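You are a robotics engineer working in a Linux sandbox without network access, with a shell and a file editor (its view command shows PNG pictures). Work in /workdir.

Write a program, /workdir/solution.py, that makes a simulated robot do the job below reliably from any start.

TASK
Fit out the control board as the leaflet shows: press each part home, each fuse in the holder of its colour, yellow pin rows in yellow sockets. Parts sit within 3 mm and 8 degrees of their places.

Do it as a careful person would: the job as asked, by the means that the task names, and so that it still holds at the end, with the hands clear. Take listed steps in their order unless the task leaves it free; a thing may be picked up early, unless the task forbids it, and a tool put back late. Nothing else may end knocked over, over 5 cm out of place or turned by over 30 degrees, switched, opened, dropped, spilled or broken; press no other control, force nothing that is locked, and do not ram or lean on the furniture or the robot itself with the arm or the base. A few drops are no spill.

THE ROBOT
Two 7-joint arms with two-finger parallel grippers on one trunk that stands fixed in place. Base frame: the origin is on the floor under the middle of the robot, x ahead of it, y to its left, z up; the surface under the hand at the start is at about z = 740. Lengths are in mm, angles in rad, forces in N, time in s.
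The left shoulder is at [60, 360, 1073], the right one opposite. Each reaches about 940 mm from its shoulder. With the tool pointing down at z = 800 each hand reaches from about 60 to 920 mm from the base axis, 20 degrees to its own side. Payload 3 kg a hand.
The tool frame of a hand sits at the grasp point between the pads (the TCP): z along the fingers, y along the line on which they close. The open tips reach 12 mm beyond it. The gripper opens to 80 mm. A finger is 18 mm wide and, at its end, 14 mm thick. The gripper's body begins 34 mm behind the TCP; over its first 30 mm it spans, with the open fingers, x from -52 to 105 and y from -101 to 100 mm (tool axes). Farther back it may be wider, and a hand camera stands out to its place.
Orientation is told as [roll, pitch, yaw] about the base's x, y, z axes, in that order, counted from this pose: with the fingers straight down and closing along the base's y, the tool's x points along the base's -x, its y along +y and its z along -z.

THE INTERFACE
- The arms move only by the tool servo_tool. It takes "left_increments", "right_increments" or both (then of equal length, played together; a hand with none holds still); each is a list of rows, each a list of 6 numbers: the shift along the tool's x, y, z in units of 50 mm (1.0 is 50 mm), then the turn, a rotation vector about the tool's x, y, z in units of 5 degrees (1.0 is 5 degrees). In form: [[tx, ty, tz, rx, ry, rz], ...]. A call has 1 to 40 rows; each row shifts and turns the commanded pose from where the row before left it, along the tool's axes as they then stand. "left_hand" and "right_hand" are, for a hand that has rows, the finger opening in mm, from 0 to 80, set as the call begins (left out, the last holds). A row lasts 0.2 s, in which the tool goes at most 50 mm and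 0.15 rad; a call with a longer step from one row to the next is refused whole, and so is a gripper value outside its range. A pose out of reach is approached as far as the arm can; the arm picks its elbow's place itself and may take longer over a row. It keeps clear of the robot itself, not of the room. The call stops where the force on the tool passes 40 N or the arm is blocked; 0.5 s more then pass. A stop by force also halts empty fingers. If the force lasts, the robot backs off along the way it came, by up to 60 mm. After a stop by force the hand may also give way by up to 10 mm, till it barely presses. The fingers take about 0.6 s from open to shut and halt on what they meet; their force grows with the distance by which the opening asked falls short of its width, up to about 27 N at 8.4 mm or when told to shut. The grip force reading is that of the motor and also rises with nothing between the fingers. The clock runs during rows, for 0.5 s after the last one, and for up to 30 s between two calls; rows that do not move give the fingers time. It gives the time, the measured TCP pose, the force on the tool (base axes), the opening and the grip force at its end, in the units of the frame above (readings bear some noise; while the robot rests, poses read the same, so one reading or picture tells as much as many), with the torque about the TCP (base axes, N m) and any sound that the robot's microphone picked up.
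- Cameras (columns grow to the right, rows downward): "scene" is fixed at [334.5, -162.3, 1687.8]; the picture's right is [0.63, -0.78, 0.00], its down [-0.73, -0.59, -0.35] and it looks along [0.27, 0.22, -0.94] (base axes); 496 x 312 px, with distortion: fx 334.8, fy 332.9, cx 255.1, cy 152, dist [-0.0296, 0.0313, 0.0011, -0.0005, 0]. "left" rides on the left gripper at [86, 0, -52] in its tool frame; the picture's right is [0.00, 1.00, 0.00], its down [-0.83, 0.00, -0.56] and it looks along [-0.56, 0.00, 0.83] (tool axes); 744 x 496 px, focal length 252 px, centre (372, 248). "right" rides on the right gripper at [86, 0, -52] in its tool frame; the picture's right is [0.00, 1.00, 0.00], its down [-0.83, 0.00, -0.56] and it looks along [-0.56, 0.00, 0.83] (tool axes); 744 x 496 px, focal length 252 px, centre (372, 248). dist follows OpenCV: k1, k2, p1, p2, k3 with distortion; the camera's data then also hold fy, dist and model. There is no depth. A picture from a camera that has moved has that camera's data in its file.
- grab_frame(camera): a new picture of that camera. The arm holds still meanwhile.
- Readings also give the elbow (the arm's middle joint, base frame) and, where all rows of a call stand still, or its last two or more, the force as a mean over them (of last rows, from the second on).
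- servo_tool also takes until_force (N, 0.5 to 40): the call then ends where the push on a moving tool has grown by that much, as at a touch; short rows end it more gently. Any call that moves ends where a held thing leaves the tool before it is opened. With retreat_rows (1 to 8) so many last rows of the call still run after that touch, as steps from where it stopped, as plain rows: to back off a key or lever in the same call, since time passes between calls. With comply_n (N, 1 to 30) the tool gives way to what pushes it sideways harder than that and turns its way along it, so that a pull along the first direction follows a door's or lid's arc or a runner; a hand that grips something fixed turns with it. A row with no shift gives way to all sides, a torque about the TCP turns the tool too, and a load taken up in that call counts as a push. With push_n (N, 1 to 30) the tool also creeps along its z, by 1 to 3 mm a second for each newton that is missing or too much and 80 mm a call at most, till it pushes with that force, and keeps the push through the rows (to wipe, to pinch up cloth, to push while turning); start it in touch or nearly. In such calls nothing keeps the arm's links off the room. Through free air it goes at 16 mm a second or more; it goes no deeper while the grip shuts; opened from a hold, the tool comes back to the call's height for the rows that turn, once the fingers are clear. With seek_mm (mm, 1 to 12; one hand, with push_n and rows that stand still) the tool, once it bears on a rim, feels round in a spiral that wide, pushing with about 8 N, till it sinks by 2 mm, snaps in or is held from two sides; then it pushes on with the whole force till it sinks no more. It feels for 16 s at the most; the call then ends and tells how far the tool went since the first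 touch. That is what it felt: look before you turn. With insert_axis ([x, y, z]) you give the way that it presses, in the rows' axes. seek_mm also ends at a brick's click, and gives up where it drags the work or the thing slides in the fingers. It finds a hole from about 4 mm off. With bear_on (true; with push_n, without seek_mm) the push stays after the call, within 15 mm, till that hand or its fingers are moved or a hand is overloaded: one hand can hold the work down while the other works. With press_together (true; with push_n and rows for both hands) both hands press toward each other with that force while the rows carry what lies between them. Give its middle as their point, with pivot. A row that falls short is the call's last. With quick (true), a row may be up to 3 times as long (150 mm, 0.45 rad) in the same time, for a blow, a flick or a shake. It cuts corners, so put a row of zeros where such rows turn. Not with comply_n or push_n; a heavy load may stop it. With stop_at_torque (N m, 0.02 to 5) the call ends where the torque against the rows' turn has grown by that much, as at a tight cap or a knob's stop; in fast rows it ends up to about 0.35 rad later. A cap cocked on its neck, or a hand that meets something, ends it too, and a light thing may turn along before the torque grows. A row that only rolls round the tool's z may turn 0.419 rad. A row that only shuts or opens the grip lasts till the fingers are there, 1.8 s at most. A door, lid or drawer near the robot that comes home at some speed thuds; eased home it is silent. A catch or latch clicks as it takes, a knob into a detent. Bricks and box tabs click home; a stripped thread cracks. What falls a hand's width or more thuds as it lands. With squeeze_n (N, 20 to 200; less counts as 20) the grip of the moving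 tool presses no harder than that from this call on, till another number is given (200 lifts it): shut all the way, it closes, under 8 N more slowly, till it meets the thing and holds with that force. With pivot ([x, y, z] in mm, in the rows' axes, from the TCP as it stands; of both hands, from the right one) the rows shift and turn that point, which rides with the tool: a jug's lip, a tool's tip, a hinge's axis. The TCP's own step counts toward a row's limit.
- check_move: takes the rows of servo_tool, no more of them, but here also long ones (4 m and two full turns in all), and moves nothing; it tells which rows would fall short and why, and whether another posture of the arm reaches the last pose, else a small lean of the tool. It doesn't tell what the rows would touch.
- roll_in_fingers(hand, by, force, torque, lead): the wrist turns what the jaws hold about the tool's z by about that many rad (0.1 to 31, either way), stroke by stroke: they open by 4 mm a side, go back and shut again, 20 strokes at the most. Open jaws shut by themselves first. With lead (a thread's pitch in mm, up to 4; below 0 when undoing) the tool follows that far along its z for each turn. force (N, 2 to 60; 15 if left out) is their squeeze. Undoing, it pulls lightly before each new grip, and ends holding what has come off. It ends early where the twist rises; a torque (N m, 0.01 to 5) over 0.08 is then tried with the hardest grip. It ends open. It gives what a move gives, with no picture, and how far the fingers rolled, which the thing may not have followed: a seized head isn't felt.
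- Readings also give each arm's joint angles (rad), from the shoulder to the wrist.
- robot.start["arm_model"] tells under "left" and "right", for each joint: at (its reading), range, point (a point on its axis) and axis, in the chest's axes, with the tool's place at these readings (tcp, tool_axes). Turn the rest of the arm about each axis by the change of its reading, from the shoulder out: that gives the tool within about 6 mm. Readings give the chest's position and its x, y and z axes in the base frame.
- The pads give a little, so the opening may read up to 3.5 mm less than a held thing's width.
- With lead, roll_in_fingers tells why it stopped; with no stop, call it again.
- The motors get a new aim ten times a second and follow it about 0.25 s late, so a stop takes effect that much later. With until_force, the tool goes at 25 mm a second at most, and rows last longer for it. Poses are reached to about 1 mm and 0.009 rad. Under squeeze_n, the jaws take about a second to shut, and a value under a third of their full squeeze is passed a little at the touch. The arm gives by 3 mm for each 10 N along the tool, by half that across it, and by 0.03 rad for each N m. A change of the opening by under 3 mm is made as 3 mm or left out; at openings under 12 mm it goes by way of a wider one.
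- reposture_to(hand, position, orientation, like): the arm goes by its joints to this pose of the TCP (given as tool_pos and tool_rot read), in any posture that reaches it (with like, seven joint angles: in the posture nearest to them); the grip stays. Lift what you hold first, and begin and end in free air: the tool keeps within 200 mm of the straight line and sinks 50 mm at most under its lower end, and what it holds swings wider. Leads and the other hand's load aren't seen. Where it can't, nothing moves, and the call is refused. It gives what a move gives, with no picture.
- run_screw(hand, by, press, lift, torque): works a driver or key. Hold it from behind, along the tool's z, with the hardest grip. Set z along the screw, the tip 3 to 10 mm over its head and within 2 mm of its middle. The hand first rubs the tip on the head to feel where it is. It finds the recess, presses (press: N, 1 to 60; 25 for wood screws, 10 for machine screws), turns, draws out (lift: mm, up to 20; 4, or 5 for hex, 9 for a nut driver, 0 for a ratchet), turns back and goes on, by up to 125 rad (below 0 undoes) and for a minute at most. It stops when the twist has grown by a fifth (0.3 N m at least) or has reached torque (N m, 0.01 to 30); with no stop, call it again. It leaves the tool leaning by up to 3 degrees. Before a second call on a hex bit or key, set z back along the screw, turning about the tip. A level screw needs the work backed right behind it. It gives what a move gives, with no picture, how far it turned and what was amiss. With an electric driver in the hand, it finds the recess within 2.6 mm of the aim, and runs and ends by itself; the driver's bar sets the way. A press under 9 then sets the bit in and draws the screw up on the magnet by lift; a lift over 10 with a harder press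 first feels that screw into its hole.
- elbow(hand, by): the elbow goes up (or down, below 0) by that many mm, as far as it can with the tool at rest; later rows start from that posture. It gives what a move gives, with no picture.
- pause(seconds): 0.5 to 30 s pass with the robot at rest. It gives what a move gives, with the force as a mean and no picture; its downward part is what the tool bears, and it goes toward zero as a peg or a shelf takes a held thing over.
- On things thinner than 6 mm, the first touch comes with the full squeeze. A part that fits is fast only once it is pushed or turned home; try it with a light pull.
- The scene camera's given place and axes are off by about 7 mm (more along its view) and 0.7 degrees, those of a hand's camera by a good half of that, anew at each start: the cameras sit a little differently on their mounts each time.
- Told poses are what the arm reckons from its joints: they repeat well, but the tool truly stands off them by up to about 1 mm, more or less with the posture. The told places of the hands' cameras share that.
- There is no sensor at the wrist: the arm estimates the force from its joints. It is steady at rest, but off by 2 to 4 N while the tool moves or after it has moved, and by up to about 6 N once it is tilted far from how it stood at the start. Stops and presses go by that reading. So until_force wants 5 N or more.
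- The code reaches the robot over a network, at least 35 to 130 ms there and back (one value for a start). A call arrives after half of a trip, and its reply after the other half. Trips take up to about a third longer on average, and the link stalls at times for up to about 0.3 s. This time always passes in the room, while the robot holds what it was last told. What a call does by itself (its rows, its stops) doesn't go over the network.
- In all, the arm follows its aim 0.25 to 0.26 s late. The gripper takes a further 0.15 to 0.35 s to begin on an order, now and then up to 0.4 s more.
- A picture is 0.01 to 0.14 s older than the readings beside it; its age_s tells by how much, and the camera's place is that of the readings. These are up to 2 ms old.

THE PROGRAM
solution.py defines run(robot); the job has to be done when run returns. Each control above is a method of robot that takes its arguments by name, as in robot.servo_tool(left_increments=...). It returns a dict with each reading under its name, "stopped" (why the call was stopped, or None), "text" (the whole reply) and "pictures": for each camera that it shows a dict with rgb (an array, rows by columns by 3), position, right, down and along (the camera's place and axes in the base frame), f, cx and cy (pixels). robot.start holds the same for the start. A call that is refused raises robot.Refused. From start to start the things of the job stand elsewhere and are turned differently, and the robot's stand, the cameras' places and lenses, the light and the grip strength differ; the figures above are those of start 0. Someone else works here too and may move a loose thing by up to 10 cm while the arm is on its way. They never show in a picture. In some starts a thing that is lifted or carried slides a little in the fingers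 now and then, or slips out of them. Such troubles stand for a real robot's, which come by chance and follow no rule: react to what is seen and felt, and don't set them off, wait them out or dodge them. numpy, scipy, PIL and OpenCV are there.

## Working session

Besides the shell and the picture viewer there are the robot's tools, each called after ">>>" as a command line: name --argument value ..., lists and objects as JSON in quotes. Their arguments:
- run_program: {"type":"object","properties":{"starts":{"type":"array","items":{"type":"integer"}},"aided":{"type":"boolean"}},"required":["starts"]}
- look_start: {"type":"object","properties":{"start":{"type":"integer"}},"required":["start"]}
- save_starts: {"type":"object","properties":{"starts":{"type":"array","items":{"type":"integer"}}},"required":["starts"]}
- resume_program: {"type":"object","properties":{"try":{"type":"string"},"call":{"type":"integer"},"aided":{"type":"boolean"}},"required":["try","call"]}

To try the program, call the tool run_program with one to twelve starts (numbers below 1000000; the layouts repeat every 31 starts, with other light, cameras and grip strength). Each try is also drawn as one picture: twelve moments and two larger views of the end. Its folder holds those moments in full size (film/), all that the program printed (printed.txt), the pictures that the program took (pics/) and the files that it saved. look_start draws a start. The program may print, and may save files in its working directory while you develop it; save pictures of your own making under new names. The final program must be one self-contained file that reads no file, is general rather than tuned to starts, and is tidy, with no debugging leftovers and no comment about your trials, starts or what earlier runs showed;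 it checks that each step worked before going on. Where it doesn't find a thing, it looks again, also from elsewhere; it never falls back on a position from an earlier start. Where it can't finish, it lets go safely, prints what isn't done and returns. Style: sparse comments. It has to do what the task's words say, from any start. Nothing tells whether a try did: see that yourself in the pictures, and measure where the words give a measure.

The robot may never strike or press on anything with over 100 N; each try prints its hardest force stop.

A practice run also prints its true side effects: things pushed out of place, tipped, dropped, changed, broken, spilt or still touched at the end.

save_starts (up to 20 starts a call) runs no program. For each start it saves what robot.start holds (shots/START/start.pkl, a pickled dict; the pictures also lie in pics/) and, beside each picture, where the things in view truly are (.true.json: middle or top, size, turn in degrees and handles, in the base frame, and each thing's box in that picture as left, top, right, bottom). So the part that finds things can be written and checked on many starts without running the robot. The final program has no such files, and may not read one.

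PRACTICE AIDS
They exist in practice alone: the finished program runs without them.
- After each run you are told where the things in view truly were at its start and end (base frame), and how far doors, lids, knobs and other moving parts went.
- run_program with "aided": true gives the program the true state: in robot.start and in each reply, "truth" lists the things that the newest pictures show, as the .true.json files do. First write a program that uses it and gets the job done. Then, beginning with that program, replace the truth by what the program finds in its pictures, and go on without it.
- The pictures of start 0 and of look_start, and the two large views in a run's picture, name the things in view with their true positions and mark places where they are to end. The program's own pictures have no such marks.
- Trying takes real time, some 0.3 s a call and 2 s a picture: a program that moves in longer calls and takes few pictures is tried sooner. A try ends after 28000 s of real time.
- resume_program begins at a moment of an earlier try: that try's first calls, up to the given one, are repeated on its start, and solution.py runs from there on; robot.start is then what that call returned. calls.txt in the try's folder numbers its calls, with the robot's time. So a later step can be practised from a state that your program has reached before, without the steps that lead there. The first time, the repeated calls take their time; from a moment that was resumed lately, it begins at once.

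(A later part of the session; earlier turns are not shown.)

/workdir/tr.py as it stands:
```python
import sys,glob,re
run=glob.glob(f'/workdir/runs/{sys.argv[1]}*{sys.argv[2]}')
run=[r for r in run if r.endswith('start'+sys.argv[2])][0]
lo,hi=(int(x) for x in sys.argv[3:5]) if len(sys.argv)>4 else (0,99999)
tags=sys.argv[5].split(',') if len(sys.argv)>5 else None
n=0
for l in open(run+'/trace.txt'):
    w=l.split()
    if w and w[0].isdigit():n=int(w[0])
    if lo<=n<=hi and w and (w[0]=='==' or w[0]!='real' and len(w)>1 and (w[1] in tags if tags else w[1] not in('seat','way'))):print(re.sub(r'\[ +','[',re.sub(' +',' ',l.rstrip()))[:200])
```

```bash
cd /workdir && cat src/80*
```

```text
# ---------------------------------------------------------------- handling a part

def grip_prior(part, views, degrees, mm):
    """A prior on a held part that may be so far off about and along the tool's axes; one view tells no depth."""
    tool, spring = views[0].tool, stiffness(degrees, mm)
    if len(views) == 1:
        sight = unit(part.middle - apply(inv(tool), views[0].pose[:3, 3]))
        spring[3:, 3:] += np.outer(sight, sight) / 0.2 ** 2
    link = carry(inv(part.pose) @ shift(*part.middle))
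    return tool @ part.pose, link.T @ spring @ link


def refit_held(part, views, degrees, mm):
    """A held part as some views show it, the holder's first, if it sits about as it did."""
    seen = refine(part, views, [], grip_prior(part, views, degrees, mm), 0.15 * (len(views) - 1))
    return part.at(inv(views[0].tool) @ seen.pose)


def measure_held(part, views):
    """The same where it may have slid or swung between the fingers, or be the other way round."""
    kind, tool, middle = part.kind, views[0].tool, shift(*part.middle)
    poses = [tool @ middle @ shift(x, 0, z) @ turn(y=tilt) @ inv(middle) @ part.pose
             for x, z in ((0, 0), (0, 5), (5, 0), (-5, 0), (0, -5)) for tilt in (0, -18, 18, -36, 36)]
    prior, first = grip_prior(part, views, (4, 15, 4), (4, 0.6, 4)), [tool @ refit_held(part, views, (1, 3, 1), (2, 0.4, 2)).pose]
    for step, keep in ((3, 4), (2, 2), (1, 1)):
        patches = part_patches(kind, views, [], np.concatenate([apply(pose, kind.outline.verts) for pose in poses + first]), step, 6)
        fits = sorted((fit(patches, pose, prior, 0.15, 8) for pose in poses + first * (step < 3)), key=lambda found: found[1])
        poses = [pose for pose, _, _ in fits[:keep]]
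    pads = finger_boxes(views[0].width + 2).at(tool)
    seen = right_way_round(part.at(poses[0]), views, [], lambda kind, poses: -kind.boxes.at(poses).gap(pads, 0))
    return refit_held(seen.at(inv(tool) @ seen.pose), views, (1, 3, 1), (2, 0.4, 2))


def both_views(hand):
    """What the holder's camera and the other hand's see of a held part."""
    own, other = hand.look(), hand.other.look(settled=True)
    other.things += own.things
    return [own, other]


class Handler(Planner):
    """Picks parts up, measures how they sit in the fingers, passes them on and puts them down."""

    def take(self, hand, part, grasp, target):
        """Notes that the fingers have shut on a part, for which they were aimed at a target."""
        off = (inv(hand.pose) @ target)[:3, 3] * (1, 0, 1)
        hand.held, hand.span = part.at(shift(*off) @ inv(grasp.pose)), hand.width + 1

    def pick(self, hand, part, grasp):
        """Shuts the fingers on a loose part, once a look from above has shown it to be still there."""
        kind, opening = part.kind, grasp.width + 2 * grasp.play
        self.clear_away(hand.other, part.middle)
        hand.grip(opening)
        self.travel(hand, part.pose @ grasp.pose @ shift(z=-STANDOFF))
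        view, things = hand.look(), self.things(part) + kit_piece(self.board, part.middle)
        seen = refine(part, [view], things, held_still(kind, part.pose, (1, 1, 4), (2.5, 2.5, 0.3)), 0)
        score = sum(plainness(seen, [view], things))
        plain = score > 0.3 and kind.differ(seen.pose, part.pose)[0] < 4
        trace("hover", seen.middle - part.middle, score, plain, views=[view], things=[(kind.shape, seen.pose)])
        self.loose.remove(part)
        if not plain and norm(self.inspected[-1] - part.middle) > 25:
            raise Lost(kind, part.middle)
        pose = (seen if plain else part).pose
        target, stops = pose @ grasp.pose, FLOORS.at(self.board) + kind.boxes.at(pose)
        self.tried.append(target)
        deeper = 2.5 * (finger_boxes(grasp.width + 2).at(target @ shift(z=2)).gap(stops) < 0)
        hand.move(target @ shift(z=6 - STANDOFF))
        there = hand.touch(target @ shift(z=deeper), 2.5 + deeper, 3) < 2.5 + deeper
        trace("down", dg(log(inv(target) @ hand.pose)), deeper, hand.force)
        if there:
            pricks = kind.pricks(grasp)
            hand.grip((min(grasp.width, kind.top + kind.pins) - 2) * pricks, gently=pricks)
        trace("grip", hand.width, grasp.width, hand.readings[hand.name + "_grasp_force"], kind.pricks(grasp))
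        if not hand.gripping or hand.width < min(grasp.width / 2, 7):
            hand.grip(opening)
            hand.move(target @ shift(z=-STANDOFF))
            raise Lost(kind, part.middle)
        self.take(hand, part, grasp, target)

    def nudge(self, part):
        """Turns a part that offers no good hold with a push at its corner; it has to be found anew then."""
        for cost, hand, start, length in self.strokes(part)[:4]:
            self.clear_away(hand.other, part.middle)
            hand.grip(0)
            try:
                self.travel(hand, start @ shift(z=-STANDOFF))
            except NoWay:
                continue
            self.loose.remove(part)
            self.nudges += 1
            if hand.touch(start @ shift(z=4), 4, 3) < 4:
                hand.move(hand.pose @ shift(z=-1.5))
                hand.slide(hand.pose @ shift(y=length), 4, until_force=8)
            trace("nudge", cost, hand.name, dg(log(inv(start) @ hand.pose)), length, hand.force)
            hand.move(hand.pose @ shift(y=-np.sign(length), z=-STANDOFF))
            raise Lost(part.kind, part.middle + start[:3, 1] * length / 2)

    def show(self, hand, skip):
        """Holds a part where both cameras see it, passing over so many of the best places."""
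        for fresh in (False, True):
            if fresh:
                hand.showings = self.showings(hand)
            for place in hand.showings[skip:] + hand.showings[:skip]:
                try:
                    return self.bring_together(hand, *place)
                except NoWay as why:
                    trace("no showing", why)
        raise NoWay("the hands find no place to look at the part")

    def gauge(self, hand):
        """Measures how a part sits in the fingers, and which way round."""
        last = None
        for attempt in range(3):
            self.show(hand, attempt)
            part, views = hand.held, both_views(hand)
            seen = measure_held(part, views)
            sharp = max(plainness(seen.at(views[0].tool @ seen.pose), [view], [])[0] for view in views)
            trace("gauge", hand.name, seen.middle - part.middle, dg(log(seen.pose @ inv(part.pose)))[:3], sharp, seen.lead,
                  views=views, things=[(part.kind.shape, views[0].tool @ seen.pose)])
            if sharp > 0.11 or last and sharp > 0.03 and part.kind.alike(seen.pose, last.pose, 3):
                hand.held = seen
                if seen.lead > 40 or attempt == 2:
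                    return
            last = seen
        raise NoWay("it is not plain how the part is held")

    def meet(self, giver, takes, costs):
        """Brings the hands together for one of some grasps; gives that grasp."""
        taker, links = giver.other, giver.held.pose @ takes.pose
        for n, tool, mine, its in self.meetings(giver, links, costs):
            try:
                near = tool @ links[n] @ shift(z=-STANDOFF - 10)
                self.bring_together(giver, tool, mine, near, taker.chain.solve(near[None], its[None])[0][0])
                taker.grip(takes.width[n] + 2 * takes.play[n])
                return takes[n]
            except NoWay as why:
                trace("no meeting", why)
        raise NoWay("the hands find no place to meet")

    def pass_over(self, giver, ends):
        """Hands the part to the other hand, in one of the given grasps; gives the hand that has it then."""
        taker, part, giving = giver.other, giver.held, Grasps.of(giver)
        pairs = couples(giving, ends)
        if not pairs:
            raise NoWay("the other hand cannot take the part")
        takes, plays = ends[[j for _, _, j in pairs]], np.array([2.5, 3.5, 5.0])
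        holder = (PALM + finger_boxes(giver.width)).at(giving.pose[0])
        takes.play = plays[np.argmax([np.minimum(takes.fingers(play).gap(holder), 0.6 * play) for play in plays], 0)]
        grasp = self.meet(giver, takes, [cost for cost, _, _ in pairs])
        views = both_views(giver)
        seen = refit_held(part, views, 0.7, (1.5, 0.3, 1.5))
        trace("spot", seen.middle - part.middle, "grasp", grasp.pose[:3, 3], grasp.pose[:3, 2], grasp.width, grasp.play,
              pairs[0][0], views=views, things=[(part.kind.shape, views[0].tool @ seen.pose)])
        if norm(seen.middle - part.middle) > 1.5:
            return giver
        target = giver.pose @ between(part.pose, seen.pose, 0.5) @ grasp.pose
        taker.move(target @ shift(z=6 - STANDOFF))
        there = taker.touch(target, 2) < 2
        if there:
            taker.grip(0)
        trace("taken", dg(log(inv(target) @ taker.pose)), taker.width, taker.force, giver.force)
        if not there or not -3.5 < taker.width - grasp.width < 1.5:
            taker.grip(grasp.width + 2 * grasp.play)
            taker.move(target @ shift(z=-STANDOFF - 10))
            return giver
        self.take(taker, part, grasp, target)
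        giver.release(2.5)
        giver.move(giver.pose @ shift(z=-STANDOFF - 15))
        return taker

    def free_spots(self):
        """Clear places on the table before the kit board, the best first."""
        spots = apply(self.board, list(product(range(-200, 201, 50), (-165, -200), (TABLE_TOP,))))
        crowd = [sum(max(90 - norm((spot - part.middle)[:2]), 0) for part in self.loose) for spot in spots]
        return spots[np.argsort(np.array(crowd) + norm(spots[:, :2] - (470, 0), axis=1) / 10)]

    def layings(self, hand, spot):
        """Tool poses that lay the held part at a spot, flat if may be, and their costs."""
        part, kind = hand.held, hand.held.kind
        rests = [kind.lying(turn(z=yaw) @ rest @ twin, spot, spot[2])
                 for rest in kind.rests for twin in kind.twins for yaw in range(0, 360, 30)]
        anyhow = [kind.lying(turn(z=yaw) @ DOWN @ frame(part.pose[:3, :3]), spot, spot[2]) for yaw in range(0, 360, 30)]
        tools = np.array(rests + anyhow) @ inv(part.pose)
        drop = np.maximum(0.3 - finger_boxes(hand.span, hand.span + 8).at(tools).gap(FLOORS.at(self.board)), 0)
        tools[:, 2, 3] += drop
        costs = drop + 5 * (1 + tools[:, 2, 2]) + 0.4 * (np.array(rests + anyhow)[:, 2] @ np.r_[kind.weight, 1] - spot[2])
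        costs[len(rests):] += 8
        costs[(PALM.at(tools).gap(self.scenery()) < 6) | (tools[:, 2, 2] > -0.6)] = np.inf
        return tools, costs

    def put_down(self, hand):
        """Lays the held part on the free table; tells where."""
        for spot in self.free_spots()[:4]:
            self.clear_away(hand.other, spot)
            tools, costs = self.layings(hand, spot)
            n = self.above(hand, tools, costs)
            if n is not None:
                hand.touch(shift(z=-4) @ tools[n], 12)
                trace("laid", (hand.pose - tools[n])[:3, 3], costs[n])
                hand.release(4)
                hand.move(hand.pose @ shift(z=-STANDOFF - 10))
                return spot
        raise NoWay("there is no way to put the part down")
```

```bash
cd /workdir && cat src/85* src/90*
```

```text
# ---------------------------------------------------------------- seating a part

FILLED = [Shape(prisms + PARTS[name]) for name, prisms, _ in SEATS]
PUSH = 30.0
AIMS = (0, 0), (0.7, 0.5), (-0.7, -0.5), (-0.5, 0.7), (0.5, -0.7)


class Fitter(Handler):
    """Presses parts home and checks them."""

    def marks(self):
        return [(FILLED[k] if k in self.seated else shape, lead) for k, (shape, lead) in enumerate(MARKS)]

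    def sight_board(self, view):
        """The board as this view has it; if it has been pushed, the parts that lie on the kit have gone along."""
        marks, found = self.marks(), []
        for stage, rise in enumerate((0, 0, 5, 0, 5)):
            start = self.board if stage < 3 else find_board([view], self.board[:3, 3], 130, 2)[0]
            board, _, sharp = fit_board(view, start @ shift(z=rise), marks, doubt=(3, 6) if stage else ((0.1, 0.1, 1), (3, 3, 0.5)))
            found.append((sharp - 0.03 * bool(stage), board))
            if found[-1][0] > 0.12:
                break
        sharp, board = max(found, key=lambda fit: fit[0])
        trace("board", dg(log(inv(self.board) @ board)), [round(f[0], 2) for f in found])
        if sharp < 0.04:
            raise NoWay("the board does not show plainly")
        step = log(inv(self.board) @ board)
        moved = self.board @ exp(step * (0, 0, 1, 1, 1, 0) * np.interp(norm(step[3:5]), (0.7, 1.3, 6), (0.3, 0.7, 1)))
        for part in self.loose:
            if floor_under(apply(inv(self.board), part.middle)) > TABLE_TOP and abs(step[5]) < 2:
                part.pose = moved @ inv(self.board) @ part.pose
        self.set_board(moved)
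        return board

    def hover(self, hand, k):
        """Holds the part over its seat; gives the seat's pose, or None if the part has slid or the board has moved."""
        part, twins, before = hand.held, hand.held.kind.twins, self.seat(k)
        self.park(hand.other)
        tools = np.array([before @ twin @ inv(part.pose) for twin in twins])
        n = self.above(hand, tools, np.where(PALM.at(tools).gap(self.scenery()) > 4, 0, np.inf))
        if n is None:
            raise NoWay("the part cannot be brought to its seat")
        view = hand.look()
        seen = refit_held(part, [view], 0.7, (2, 0.3, 2))
        trace("check", seen.middle - part.middle, dg(log(seen.pose @ inv(part.pose)))[:3], tools[n][2, 2], inv(part.pose)[:3, 3],
              views=[view], things=[(part.kind.shape, view.tool @ seen.pose)])
        view.things.append((part.kind.shape, view.tool @ seen.pose))
        seat = self.sight_board(view) @ MARKS[k][1]
        trace("seat", views=[view], things=[(MARKS[k][0], seat)], at=seat[:3, 3])
        if norm(seen.middle - part.middle) < 1 and apart(seat, before)[0] < 10:
            return seat @ twins[n]

    @staticmethod
    def feel_in(hand, seat):
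        """Presses the part into its socket; while it only bears on the rim, other aims are tried."""
        part, rim, hand.snapped = hand.held, hand.held.kind.pins, False

        def where():
            return (inv(seat) @ hand.pose @ part.pose)[:3, 3]

        for aim in AIMS:
            for height in (7, 3, 5, 3, 5, 3):
                if hand.slide(seat @ shift(*aim, rim + height) @ inv(part.pose), until_force=12):
                    trace("blocked", where(), hand.force)
                    return
                if height == 3 and norm(where()[:2] - aim) < 0.35:
                    break
            above = where()
            hand.touch(seat @ shift(*aim, -1) @ inv(part.pose), rim + 3.5)
            touched = where()
            for _ in range(3):
                height = where()[2]
                hand.push(PUSH)
                if hand.snapped or where()[2] > height - 0.6:
                    break
            trace("push", aim, above, touched, where(), hand.force, hand.snapped, hand.width)
            if hand.snapped:
                return
            hand.push(1)
            trace("eased", where(), hand.force)
            if where()[2] < rim - 2:
                return
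            hand.move(seat @ shift(*where()[:2], rim + 6) @ inv(part.pose))

    def comes_free(self, hand, k):
        """Lifts the part off bit by bit, unless it is deep and holds fast or the board comes along: then it is in its socket."""
        low, board, part, heights = hand.pose, self.board, hand.held, []
        spot, deep = apply(inv(board) @ low, part.middle), (low @ part.pose - self.seat(k))[2, 3] < 3.3
        for rise in np.arange(0, part.kind.pins + 5, 2.5):
            hand.move(shift(z=rise) @ low)
            if rise and deep and (hand.pose - low)[2, 3] < 0.9:
                trace("fast", (hand.pose - low)[2, 3], hand.force)
                return False
            view = hand.look()
            view.things.append((part.kind.shape, view.tool @ part.pose))
            board = fit_board(view, board, self.marks(), doubt=((2, 2, 1), (2, 2, 4)))[0]
            heights.append(apply(board, spot)[2])
            trace("risen", (hand.pose - low)[2, 3], heights[-1] - heights[0], dg(log(inv(self.board) @ board)),
                  views=[view], things=[(part.kind.shape, view.tool @ part.pose)])
            if heights[-1] > heights[0] + 1.2:
                hand.move(low)
                return False
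        hand.move(shift(z=35) @ low)
        return True

    def let_go(self, hand):
        grasp, plays = Grasps.of(hand).moved(hand.pose @ hand.held.pose), np.array([2, 3, 4])
        hand.release(plays[np.argmax([min(grasp.fingers(play).gap(self.scenery())[0] + 1, play) for play in plays])])
        hand.move(hand.pose @ shift(z=-STANDOFF))

    def press(self, hand, k, spot):
        """Presses with the shut fingers on a spot of a part in its socket; tells how high the part then stands."""
        self.park(hand.other)
        part = self.seated.pop(k)
        self.set_board(self.board)
        top = self.seat(k) @ shift(*spot, part.kind.top + PAD_TIP)
        tools = np.array([top @ turn(z=yaw) @ DOWN @ shift(x, y) for yaw in range(0, 360, 45) for x in (0, -3, 3) for y in (0, -4, 4)])
        room = hand.body(tools, 0).gap(self.scenery(), 4)
        self.seated[k] = part
        self.set_board(self.board)
        costs = np.where(room > 0.5, 4 - room + norm(tools[:, :3, 3] - top[:3, 3], axis=1) / 2, np.inf)
        n = self.above(hand, tools, costs)
        if n is None:
            raise NoWay("the part cannot be pressed")
        hand.grip(0)
        view = hand.look()
        trace("before", views=[view], things=[(part.kind.shape, self.seat(k))])
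        tool = self.sight_board(view) @ MARKS[k][1] @ shift(*spot, part.kind.top + PAD_TIP) @ inv(top) @ tools[n]
        if hand.touch(shift(z=-4) @ tool, part.kind.pins + 6) > 1.5:
            for force in (PUSH, PUSH + 4):
                hand.push(force)
                trace("pressed", force, (hand.pose - tool)[:3, 3], hand.force, hand.snapped)
                if hand.snapped:
                    break
            hand.push(1)
        height = (hand.pose - tool)[2, 3]
        hand.move(shift(z=35) @ tool)
        trace("after", height, views=[hand.look()], things=[(part.kind.shape, self.seat(k))])
        return height

    def drive_home(self, hand, k):
        """Presses on a part that has entered its socket, in the middle and if need be at its ends, till it is home."""
        kind = self.seated[k].kind
        for spot in ((0, 0), (0, 7), (0, -7), (7, 0), (-7, 0)):
            height = self.press(hand, k, spot)
            if hand.snapped or height < 1.2:
                self.unsure.discard(k)
                break
        if height < -2 and not hand.snapped:
            del self.seated[k]
            self.set_board(self.board)
            raise Lost(kind, self.seat(k)[:3, 3], fell=True)

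    def leave_in(self, hand, k):
        """Lets go of a part that is in its socket and presses it flat."""
        part = hand.held
        self.let_go(hand)
        self.seated[k] = part
        self.set_board(self.board)
        if not hand.snapped:
            self.unsure.add(k)
        try:
            self.drive_home(hand, k)
        except NoWay:
            hand.other.snapped = hand.snapped
            self.drive_home(hand.other, k)

    def insert(self, hand, k):
        """Tells whether the part has gone into its seat; if not, it is still held."""
        seat = self.hover(hand, k)
        if seat is None:
            return False
        self.feel_in(hand, seat)
        if not hand.snapped and self.comes_free(hand, k):
            return False
        self.leave_in(hand, k)
        return True


# ---------------------------------------------------------------- the job

ATTEMPTS = 14
HEADERS = "driver", "radio", "display"  # their pins stick in a pad that presses on them
MISHAPS = Trouble, ValueError, IndexError, cv2.error


class Job(Fitter):
    def choices(self, wanted, k, ends):
        """Ways to pick up what has fallen on the board, else one of the parts wanted, else what lies in their way."""
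        def distance(part):
            return min(norm(part.middle - other.middle) for other in wanted)

        strays = [part for part in self.loose if self.on_board(part.middle)]
        near = [[part] for part in sorted(self.loose, key=distance) if 0 < distance(part) < 50]
        for group in [strays, wanted] + near:
            yield from sorted(((part, *way) for part in group for way in self.routes(part, k, ends)), key=lambda way: way[1])[:5]

    def fetch(self, k, ends):
        """Grips a part; gives the hand and whether it is to go on to the seat."""
        kind = KINDS[SEATS[k][0]]
        wanted = [part for part in self.loose if part.kind is kind]
        for part, cost, hand, grasp, sound in self.choices(wanted, k, ends):
            trace("route", k, part.kind.name, cost, hand.name, part.middle.round(), np.degrees(np.arccos(part.pose[2, 2].clip(-1, 1))), sound)
            if part.kind.name in HEADERS and part.kind.pricks(grasp) and self.nudges < 4:
                self.nudge(part)
            try:
                self.pick(hand, part, grasp)
                return hand, sound
            except NoWay as why:
                trace("no pick", why)
                if part not in self.loose:
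                    raise
        self.nudge(wanted[0])
        self.loose.remove(wanted[0])
        raise Lost(kind, wanted[0].middle)

    def deliver(self, hand, k, ends):
        passes = misses = 0
        while passes < 4 and misses < 3:
            self.gauge(hand)
            if not len(self.at_seat(hand, Grasps.of(hand), k)):
                hand, passes = self.pass_over(hand, ends[hand.other]), passes + 1
            elif self.insert(hand, k):
                return
            else:
                misses += 1
        raise Trouble("the part does not go in")

    def attempt(self, k):
        """Picks up a part and seats it, or at least brings it out to where it can be gripped better."""
        ends = {hand: self.at_seat(hand, KINDS[SEATS[k][0]].grasps, k, True) for hand in self.hands}
        hand, sound = self.fetch(k, ends)
        hand.snapped = False
        if hand.held.kind.name != SEATS[k][0] or not hand.held.kind.alike(hand.pose @ hand.held.pose, self.seat(k), 30):
            hand.move(shift(z=45) @ hand.pose)
        elif not self.comes_free(hand, k):
            return self.leave_in(hand, k)
        if sound:
            self.deliver(hand, k, ends)

    def back_off(self):
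        for hand in self.hands:
            if hand.body(hand.pose).gap(self.surroundings(hand)) < SWING_ROOM:
                hand.slide(shift(z=15) @ hand.pose @ shift(z=-25), until_force=15)

    def fit_out(self, k):
        kind, lost, vain, self.tried, self.nudges = KINDS[SEATS[k][0]], None, 0, [], 0
        for _ in range(ATTEMPTS):
            try:
                self.back_off()
                for hand in self.hands:
                    if hand.held:
                        lost = Lost(hand.held.kind, self.put_down(hand))
                if lost:
                    self.look_for(lost.kind, lost.at, lost.fell)
                    lost = None
                if k in self.unsure:
                    hand = self.hands[int(self.seat(k)[1, 3] < 0)]
                    hand.snapped = False
                    self.drive_home(hand, k)
                elif k in self.seated:
                    return
                elif any(part.kind is kind for part in self.loose):
                    self.attempt(k)
                elif vain < 2:
                    vain += 1
                    self.survey()
                else:
                    return
                if k in self.seated:
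                    return
            except MISHAPS as why:
                trace("TROUBLE", why)
                lost = why if isinstance(why, Lost) else lost

    def get_ready(self):
        for tries_left in (2, 1, 0):
            try:
                self.prepare()
                return self.survey()
            except MISHAPS as why:
                if not tries_left:
                    raise
                print(why)
                self.back_off()

    def undone(self):
        return [k for k in range(len(SEATS)) if k not in self.seated or k in self.unsure]

    def withdraw(self):
        """Leaves both hands empty and clear of the work."""
        for hand in sorted(self.hands, key=lambda hand: not hand.held) * 2:
            try:
                self.back_off()
                if hand.held:
                    self.put_down(hand)
                self.park(hand)
            except MISHAPS as why:
                print(why)


def run(robot):
    job = Job(robot)
    try:
        job.get_ready()
        for _ in range(2):
            for k in job.undone():
                job.fit_out(k)
    except MISHAPS as why:
        print(why)
    job.withdraw()
    left = [f"{SEATS[k][0]} (seat {k + 1})" for k in job.undone()]
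    print("Not done: " + ", ".join(left) if left else "All parts are pressed home.")
```

```bash
cd /workdir && python3 tr.py 042 2 780 1240 | cut -c1-200 | head -150
```

```text
785 before | true [-3.4 -0.8 2.6] 14.0
785 board [-0.14 0.05 0.16 0.56 -0.5 0.35] [0.4]
787 pressed 30.0 [1.33 -0.94 0.56] [3.7 -1.9 27.3] True
791 after 2.56 | true [-1.2 -0.7 0.5] 0.0
== 8 display True False [([-0.7, 0.3, 1.3], -90.0, 0)] ck 791
791 route 9 plug 14.65 right [747. -231. 759.] 88.05 True
797 hover [-0.24 0.88 0.15] 1.55 True | true [0.4 -0.6 1. ] 2.4
799 down [-0.02 -0.05 0.04 0.03 0.14 1.66] 2.5 [-0.6 1.3 0.9]
800 grip 14.4 14.78 25.2 False
810 gauge right [-0.5 0.01 0.16] [0.59 4.96 0.49] 1.01 1000.0 | true [-0.6 -0.4 0.2] -0.7
819 spot [-1.9 -0.13 1.05] grasp [-0. -0.05 20.24] [0. 0. -1.] 14.78 5.0 6.99 | true [-2.2 0.2 0.7] -0.9
826 gauge right [-0.12 -0.02 0.03] [0.33 0.01 0.33] 1.01 1000.0 | true [-0.3 -0.5 0.4] -1.1
835 spot [-1.51 -0.04 0.93] grasp [-0. -0.05 20.24] [0. 0. -1.] 14.78 5.0 7.0 | true [-2.1 -0.1 1. ] -0.9
843 gauge right [-0.28 0.1 0.07] [-0.03 -0.15 0.71] 1.04 1000.0 | true [-0.3 -0.6 0.2] -1.7
853 spot [-1.45 -0.17 0.93] grasp [-0. -0.05 20.24] [0. 0. -1.] 14.78 5.0 7.0 | true [-1.9 0.4 0.8] -0.7
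860 gauge right [0.05 -0.08 0.1 ] [-0.03 0.12 0.17] 1.03 1000.0 | true [-0.6 -0.3 0.5] -1.8
869 spot [-1.3 0.02 0.77] grasp [-0. -0.05 21.24] [0. 0. -1.] 14.78 5.0 7.04 | true [-2.4 0.1 0.1] -1.9
869 TROUBLE the part does not go in
873 laid [-0.07 0.43 -0.24] 4.1
883 inspect [454. 9. 746.] plug 2.12 1000.0 | true [-0.1 0.3 1.3] 1.9
883 route 9 plug 15.35 right [453. 10. 745.] 88.05 True
888 hover [0.42 -0.39 -0.01] 2.1 True | true [-0.7 -0.9 0.3] 2.1
890 down [-0.07 0.05 0.1 0.49 -0.17 1.43] 2.5 [-0.5 0. 2.9]
891 grip 14.4 14.78 24.9 False
899 gauge right [-0.05 -0. -0.41] [0.94 4.12 1.36] 1.09 1000.0 | true [-0.2 -0.1 1. ] -1.1
909 spot [-1.33 -0.11 0.96] grasp [-0. -0.05 21.24] [0. 0. -1.] 14.78 5.0 7.19 | true [-2. 0.2 0.7] -0.6
917 gauge right [0.01 -0.08 0.09] [0.44 0.13 0.57] 1.11 1000.0 | true [-0.3 -0.3 0.2] -1.9
927 spot [-1.45 -0.07 0.85] grasp [-0. -0.05 21.24] [0. 0. -1.] 14.78 5.0 7.22 | true [-1.8 -0.1 0.4] -0.7
934 gauge right [-0.16 -0.01 0.11] [0.07 -0.02 -0.01] 1.08 1000.0 | true [-0.3 -0.1 0.9] -1.0
943 spot [-1.52 -0.04 0.89] grasp [-0. -0.05 21.24] [0. 0. -1.] 14.78 5.0 7.19 | true [-2.1 -0.2 0.7] -0.7
951 gauge right [-0.38 0.15 0.07] [-0.09 -0.31 0.41] 1.2 1000.0 | true [0.1 0.3 0.9] -2.1
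960 spot [-1.25 -0.1 0.97] grasp [-0. -0.05 20.24] [0. 0. -1.] 14.78 5.0 7.18 | true [-2.5 -0.3 1. ] -1.9
960 TROUBLE the part does not go in
964 laid [0.03 0.4 -0.32] 4.3
973 inspect [454. 9. 746.] plug 2.22 1000.0 | true [-0.2 -0.5 1.2] 1.9
973 route 9 plug 16.24 right [672. -305. 745.] 88.05 True
978 hover [1.04 0.59 0.14] 1.17 True | true [-0.1 -0. 0.6] 2.6
980 down [-0.02 0.23 -0. 0.54 -0.59 0.39] 2.5 [-1. 2.8 2.9]
981 grip 14.4 14.78 25.3 False
990 gauge right [-0.92 0.11 -0.03] [0.82 4.23 0.71] 1.12 1000.0 | true [0.1 -0.1 0.6] -0.6
1000 spot [-1.73 -0.17 0.9 ] grasp [-0. -0.05 20.24] [0. 0. -1.] 14.78 5.0 6.91 | true [-2.6 -0.2 0.2] -0.5
1008 gauge right [-0.15 0.1 -0.01] [0.17 0.01 0.25] 1.08 1000.0 | true [-0.2 0.3 0.5] -1.1
1018 spot [-1.66 -0.23 0.94] grasp [-0. -0.05 20.24] [0. 0. -1.] 14.78 5.0 6.91 | true [-2.6 -0.4 0.7] -0.6
1026 gauge right [0.36 0.01 -0.28] [-0.2 0.2 0.23] 1.02 1000.0 | true [-0. 0.5 0.7] -1.4
1036 spot [-1.57 -0.21 0.96] grasp [-0. -0.05 20.24] [0. 0. -1.] 14.78 5.0 7.0 | true [-1.8 -0.4 0.2] -0.7
1044 gauge right [-0.34 -0.02 0.29] [0.17 -0.16 -0.19] 1.04 1000.0 | true [0.4 -0. 0.5] -0.9
1054 spot [-1.52 -0.24 0.89] grasp [-0. -0.05 20.24] [0. 0. -1.] 14.78 5.0 6.91 | true [-1.6 0.1 0.9] -0.7
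1054 TROUBLE the part does not go in
1058 laid [-0.21 -0.47 -0.15] 4.29
1068 inspect [455. -91. 746.] plug 2.24 1000.0 | true [-0.4 -0. 0.6] 1.9
1068 route 9 plug 14.71 right [453. -92. 745.] 88.05 True
1072 hover [0.43 -0.47 -0.01] 2.24 True | true [-0.3 0.1 0.7] 2.4
1074 down [-0.01 -0.25 -0.03 0. -0.12 1.39] 2.5 [-1.5 -1. 1.6]
1075 grip 14.4 14.78 24.8 False
1083 gauge right [-0.01 0.18 -0.23] [0.63 5.04 -0.23] 0.9 1000.0 | true [-0.6 0.3 0.2] 0.1
1093 spot [-1.6 -0.24 1.06] grasp [-0. -0.05 21.24] [0. 0. -1.] 14.78 5.0 7.19 | true [-1.6 -0.5 0.2] -0.9
1101 gauge right [0.02 -0.04 0.08] [0.14 0.02 0.07] 0.89 1000.0 | true [-0.3 0.1 0.6] -0.2
1111 spot [-1.47 -0.14 0.89] grasp [-0. -0.05 21.24] [0. 0. -1.] 14.78 5.0 7.19 | true [-1.8 -0.2 0.1] -0.4
1119 gauge right [-0.15 -0.05 0.09] [-0.1 -0.07 -0.25] 0.9 1000.0 | true [-0.2 -0.4 0.3] 0.2
1129 spot [-1.49 -0.17 0.84] grasp [-0. -0.05 21.24] [0. 0. -1.] 14.78 5.0 7.19 | true [-1.4 0.1 0.2] -0.5
1137 gauge right [-0.1 0.01 -0.03] [0.08 -0. -0.38] 0.86 1000.0 | true [-0.4 -0.3 0.6] 0.4
1147 spot [-1.58 -0.13 1. ] grasp [-0. -0.05 21.24] [0. 0. -1.] 14.78 5.0 7.19 | true [-1.9 0.1 0.3] -0.4
1147 TROUBLE the part does not go in
1151 laid [0.01 -0.17 -0.11] 4.29
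1161 inspect [455. -91. 746.] plug 2.29 1000.0 | true [-0.3 0.7 1. ] 1.9
1161 route 9 plug 17.54 right [694. -269. 752.] 143.74 True
1166 hover [0.17 -0.02 -0.01] 1.15 True | true [-0.3 0.1 -0.1] -2.9
1168 down [0.28 0.16 -0.11 -0.21 0.48 -0.15] 0.0 [-2.2 0.5 0.5]
1169 grip 14.4 14.78 24.8 False
1179 gauge right [-0.15 0.63 0.62] [-0.25 4.08 -1.34] 0.18 1000.0 | true [-0.2 -1.1 1.2] 0.2
1183 no meeting the left hand has no room at [554. 140. 848.]
1189 spot [1. -0.21 -0.19] grasp [0. -4.71 20.63] [0. 0.26 -0.97] 14.78 5.0 8.54 | true [0.4 -0.3 1.2] 1.9
1192 taken [0. -0.3 -0.2 -0.16 0.32 0.46] 14.2 [-4.6 -0.7 -1.3] [-1.6 0.8 -0.2]
1200 gauge left [0.24 0.2 0.85] [-0.77 3.23 -1.03] 0.99 1000.0 | true [0.3 0.2 0.5] -1.0
1205 check [0.22 0.11 0.37] [0.11 1.52 -0.07] -0.98 [0.05 -4.19 21.16] | true [0.7 -0.3 0.4] -0.5
1205 board [-0.02 0.11 0.13 -0.29 0.45 0. ] [0.64]
1211 push (0, 0) [-0.18 -0.09 10.43] [0.38 0.64 5.81] [-0.1 0.23 1.09] [1. 0.5 29.9] True 14.2
1217 before | true [-1.3 -0.3 0.3] 1.0
1217 board [-0.22 0.35 0.05 -0.45 0.03 0.24] [0.5]
1219 pressed 30.0 [-0.21 0.66 0.26] [2.2 0.7 30.8] True
1223 after 1.56 | true [-0.7 -0.1 1.1] 1.0
== 9 plug True False [([-0.4, 0.1, 1.2], -90.0, 1)] ck 1223
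1223 route 10 plug 14.89 left [453. 8. 745.] 88.05 True
1227 hover [0.58 -0.47 -0.03] 1.23 True | true [-0.7 -0.3 0.3] 2.5
1229 down [0. 0.1 0.11 0.11 0.01 1.16] 2.5 [0.1 2. 2.8]
1230 grip 14.4 14.78 24.4 False
1237 gauge left [0.6 -0.41 -0.66] [-0.21 4.27 1.52] 0.25 809.65 | true [0.1 0.4 0.7] -0.9
```

```bash
cd /workdir && cat tr.py pics.py dev/main.py dev/rec.py
```

```text
import sys,glob,re
run=glob.glob(f'/workdir/runs/{sys.argv[1]}*{sys.argv[2]}')
run=[r for r in run if r.endswith('start'+sys.argv[2])][0]
lo,hi=(int(x) for x in sys.argv[3:5]) if len(sys.argv)>4 else (0,99999)
tags=sys.argv[5].split(',') if len(sys.argv)>5 else None
n=0
for l in open(run+'/trace.txt'):
    w=l.split()
    if w and w[0].isdigit():n=int(w[0])
    if lo<=n<=hi and w and (w[0]=='==' or w[0]!='real' and len(w)>1 and (w[1] in tags if tags else w[1] not in('seat','way'))):print(re.sub(r'\[ +','[',re.sub(' +',' ',l.rstrip()))[:200])
import sys,glob,cv2,numpy as np
# pics.py RUN start:lo[-hi][:tags] ...
ims=[]
for a in sys.argv[2:]:
    s,r,*tags=a.split(':');lo,hi=(list(map(int,r.split('-')))*2)[:2] if '-' not in r else map(int,r.split('-'))
    for f in sorted(glob.glob(f'/workdir/runs/{sys.argv[1]}_start{s}/p[0-9]*.png')):
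        n=f.split('/')[-1]
        if lo<=int(n[1:5])<=hi and (not tags or n[6:-4] in tags[0].split(',')):
            im=cv2.imread(f);im=cv2.resize(im,None,fx=.8,fy=.8,interpolation=cv2.INTER_AREA);cv2.putText(im,s+':'+n[1:-4],(4,14),0,.5,(0,255,255),1);ims.append(im)
rows=[[]]
for im in ims:
    if sum(i.shape[1] for i in rows[-1])+im.shape[1]>1450:rows.append([])
    rows[-1].append(im)
rows=[np.hstack([np.pad(i,((0,max(len(j) for j in r)-len(i)),(0,0),(0,0))) for i in r]) for r in rows];w=max(r.shape[1] for r in rows)
cv2.imwrite('/workdir/v/a.png',np.vstack([np.pad(r,((0,2),(0,w-r.shape[1]),(0,0))) for r in rows]))
def report(R,b,k):
    c=apply(b.seat(k),KINDS[SEATS[k][0]].shape.centre)
    note('==',k,SEATS[k][0],k in b.seated,k in b.unsure,[(np.round(t['centre']-c,1).tolist(),t['yaw'],t['tilt']) for t in R.truth or [] if t['name'] in NAME and norm(t['centre']-c)<12],'ck',R.n)
def go(R,b,stop=12):
    for k in list(range(stop))*2 if stop>0 else b.undone()[:-stop]:
        if k not in b.undone():continue
        t0=time.time();b.fit_out(k);report(R,b,k);checkpoint(b,f'ck{R.n}');note('real',round(time.time()-t0))
def which(robot):
    class N:start={}
    return min(CK,key=lambda f:abs(restore(N,f).hands[0].readings['t']-robot.start['t']))
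def run(robot):
    if CK:
        f=which(robot);R,b=resume(robot,f,int(f.split('ck')[-1][:-4]))
        if not b.loose and not b.seated:b.survey();checkpoint(b,f'ck{R.n}');note('surveyed',R.n,len(b.loose))
    else:
        R=TRACE['R']=Recorder(robot);b=Job(R);b.get_ready();checkpoint(b,f'ck{R.n}');note('surveyed',R.n,len(b.loose))
    try:go(R,b,STOP);b.withdraw()
    except Capped:print('capped')
    print('undone',b.undone())


import pickle, time, os, sys
np.set_printoptions(precision=2, suppress=True, linewidth=170, legacy='1.25')
NAME={'stepper driver':'driver','radio module':'radio','display module':'display','red blade fuse':'red fuse','blue blade fuse':'blue fuse','heater relay':'relay','terminal plug':'plug'}
def dg(v):return np.r_[np.degrees(v[:3]),v[3:6]]


def note(*a):
    with open('trace.txt', 'a') as f: print(*a, file=f)


class Capped(BaseException): pass


CAP = 2100


class Recorder:
    def __init__(s, robot):
        s.r = robot; s.start = robot.start; s.Refused = robot.Refused; s.n = 0; s.truth = robot.start.get('truth'); s.last = robot.start

    def __getattr__(s, name):
        if name.startswith('__'): raise AttributeError(name)
        def f(**k):
            s.n += 1
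            if s.n > CAP: raise Capped()
            try: r = getattr(s.r, name)(**k)
            except s.Refused as e:
                s.n -= 1
                with open('log.txt', 'a') as f: f.write(f'-- REFUSED {name} {e}\n')
                raise
            with open('log.txt', 'a') as f:
                short = {a: (np.round(np.sum(v, 0) * (50, 50, 50, 5, 5, 5), 2).tolist(), len(v)) if 'incr' in a else np.round(v, 2).tolist() if isinstance(v, list) else v for a, v in k.items()}
                f.write(f'## {s.n} {name} {short}\n' + r['text'] + '\n')
            if r.get('stopped') and 'until_force' not in k or 'heard' in r['text'] and 'snap' not in r['text']: note(s.n, '!!', name, r.get('stopped'), [l for l in r['text'].splitlines() if 'heard' in l])
            s.truth = r.get('truth') or s.truth; s.last = r
            return r
        return f


def checkpoint(b, name):
    class P(pickle.Pickler):
        def persistent_id(s, o):
            if isinstance(o, Recorder): return 'R'
            if isinstance(o, Kind): return 'K' + o.name
            if isinstance(o, type) and globals().get(o.__name__) is o and o.__module__ == Kind.__module__: return 'G' + o.__name__
    with open(name + '.pkl', 'wb') as f: P(f, 2).dump([(type(o), o.__dict__) for o in [b]][0] if 0 else b)


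def restore(R, path):
    class U(pickle.Unpickler):
        def persistent_load(s, i): return R if i == 'R' else KINDS[i[1:]] if i[0] == 'K' else globals()[i[1:]]
    b = U(open(path, 'rb')).load()
    b.hands[0].readings.update(R.start)
    for h in b.hands: h.showings = []
    for key, v in dict(inspected=[np.zeros(3)], empty=[], surveys=1, unsure=set()).items(): b.__dict__.setdefault(key, v)
    for p in b.loose: p.__dict__.setdefault('lead', 0)
    return b


def picture(views, things, name, at, size=70, sc=4):
    out = []
    for v in views:
        u = v.project(at).astype(int); lo = u - size
        im = np.pad(v.image, ((300, 300), (300, 300), (0, 0)))[lo[1] + 300:lo[1] + 300 + 2 * size, lo[0] + 300:lo[0] + 300 + 2 * size]
        if im.shape[:2] != (2 * size,) * 2: continue
        im = cv2.resize(np.clip(255 * (np.maximum(im, 0) / 255) ** .8, 0, 255).astype('u1')[..., ::-1], None, fx=sc, fy=sc, interpolation=cv2.INTER_CUBIC)
        for shape, pose in things:
            uv = (v.project(apply(pose, shape.verts)) - lo) * sc - .5; eye = apply(inv(pose), v.pose[:3, 3])
            lab = np.zeros(im.shape[:2], np.uint16)
            for k in shape.order(eye): cv2.fillConvexPoly(lab, uv[shape.faces[k]].round().astype('i4'), int(k) + 1)
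            e = np.zeros(lab.shape, bool); e[1:] |= lab[1:] != lab[:-1]; e[:, 1:] |= lab[:, 1:] != lab[:, :-1]
            im[e] = im[e] * .45 + np.array([140, 0, 140])
        out.append(im)
    if out: cv2.imwrite(name + '.png', np.hstack(out))


TRACE = {'n': 0, 'R': None, 'pics': True}


def trace(tag, *a, views=None, things=(), at=None):
    R = TRACE['R']; n = R.n if R else 0; err = []; t = None
    if R and R.truth and views and tag not in ('seat', 'risen'):
        shape, pose = things[0]; c = apply(pose, shape.centre) - TRACE.get('off', 0)
        t = min((t for t in R.truth if t['name'] in NAME), key=lambda t: norm(t['centre'] - c), default=None)
        if t and norm(t['centre'] - c) < 15:
            d = t['centre'] - c; s = unit(c - views[0].pose[:3, 3]); y = views[0].pose[:3, 0]
            err = ['| true', np.round([d @ s, d @ y, d @ np.cross(s, y)], 1), round(t['tilt'] - np.degrees(np.arccos(pose[2, 2].clip(-1, 1))), 1)]
    if tag == 'TROUBLE' and not isinstance(a[0], Trouble): import traceback; note(traceback.format_exc())
    note(n, tag, *[round(float(x), 2) if isinstance(x, (float, np.floating)) else x for x in a], *err)
    if views and TRACE['pics']:
        at = apply(things[0][1], things[0][0].centre) if at is None else at
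        if tag != 'prior': picture(views, things, f'p{n:04d}_{tag}', at, 60, 3)
        kind = [k for k, v in KINDS.items() if v.shape is things[0][0]]
        with open(f'v{n:04d}_{tag}.pkl', 'wb') as f:
            pickle.dump(dict(views=[dict(im=v.image.astype('f2') if tag not in ('prior', 'seat') else None, pose=v.pose, f=v.focal, blur=v.blur, tool=v.tool, width=v.width) for v in views],
                             poses=[p for _, p in things], kind=kind, truth=t, off=TRACE.get('off'), args=[x for x in a if not isinstance(x, Exception)]), f)


def resume(robot, path, n):
    R = TRACE['R'] = Recorder(robot); R.n = n
    return R, restore(R, path)
```

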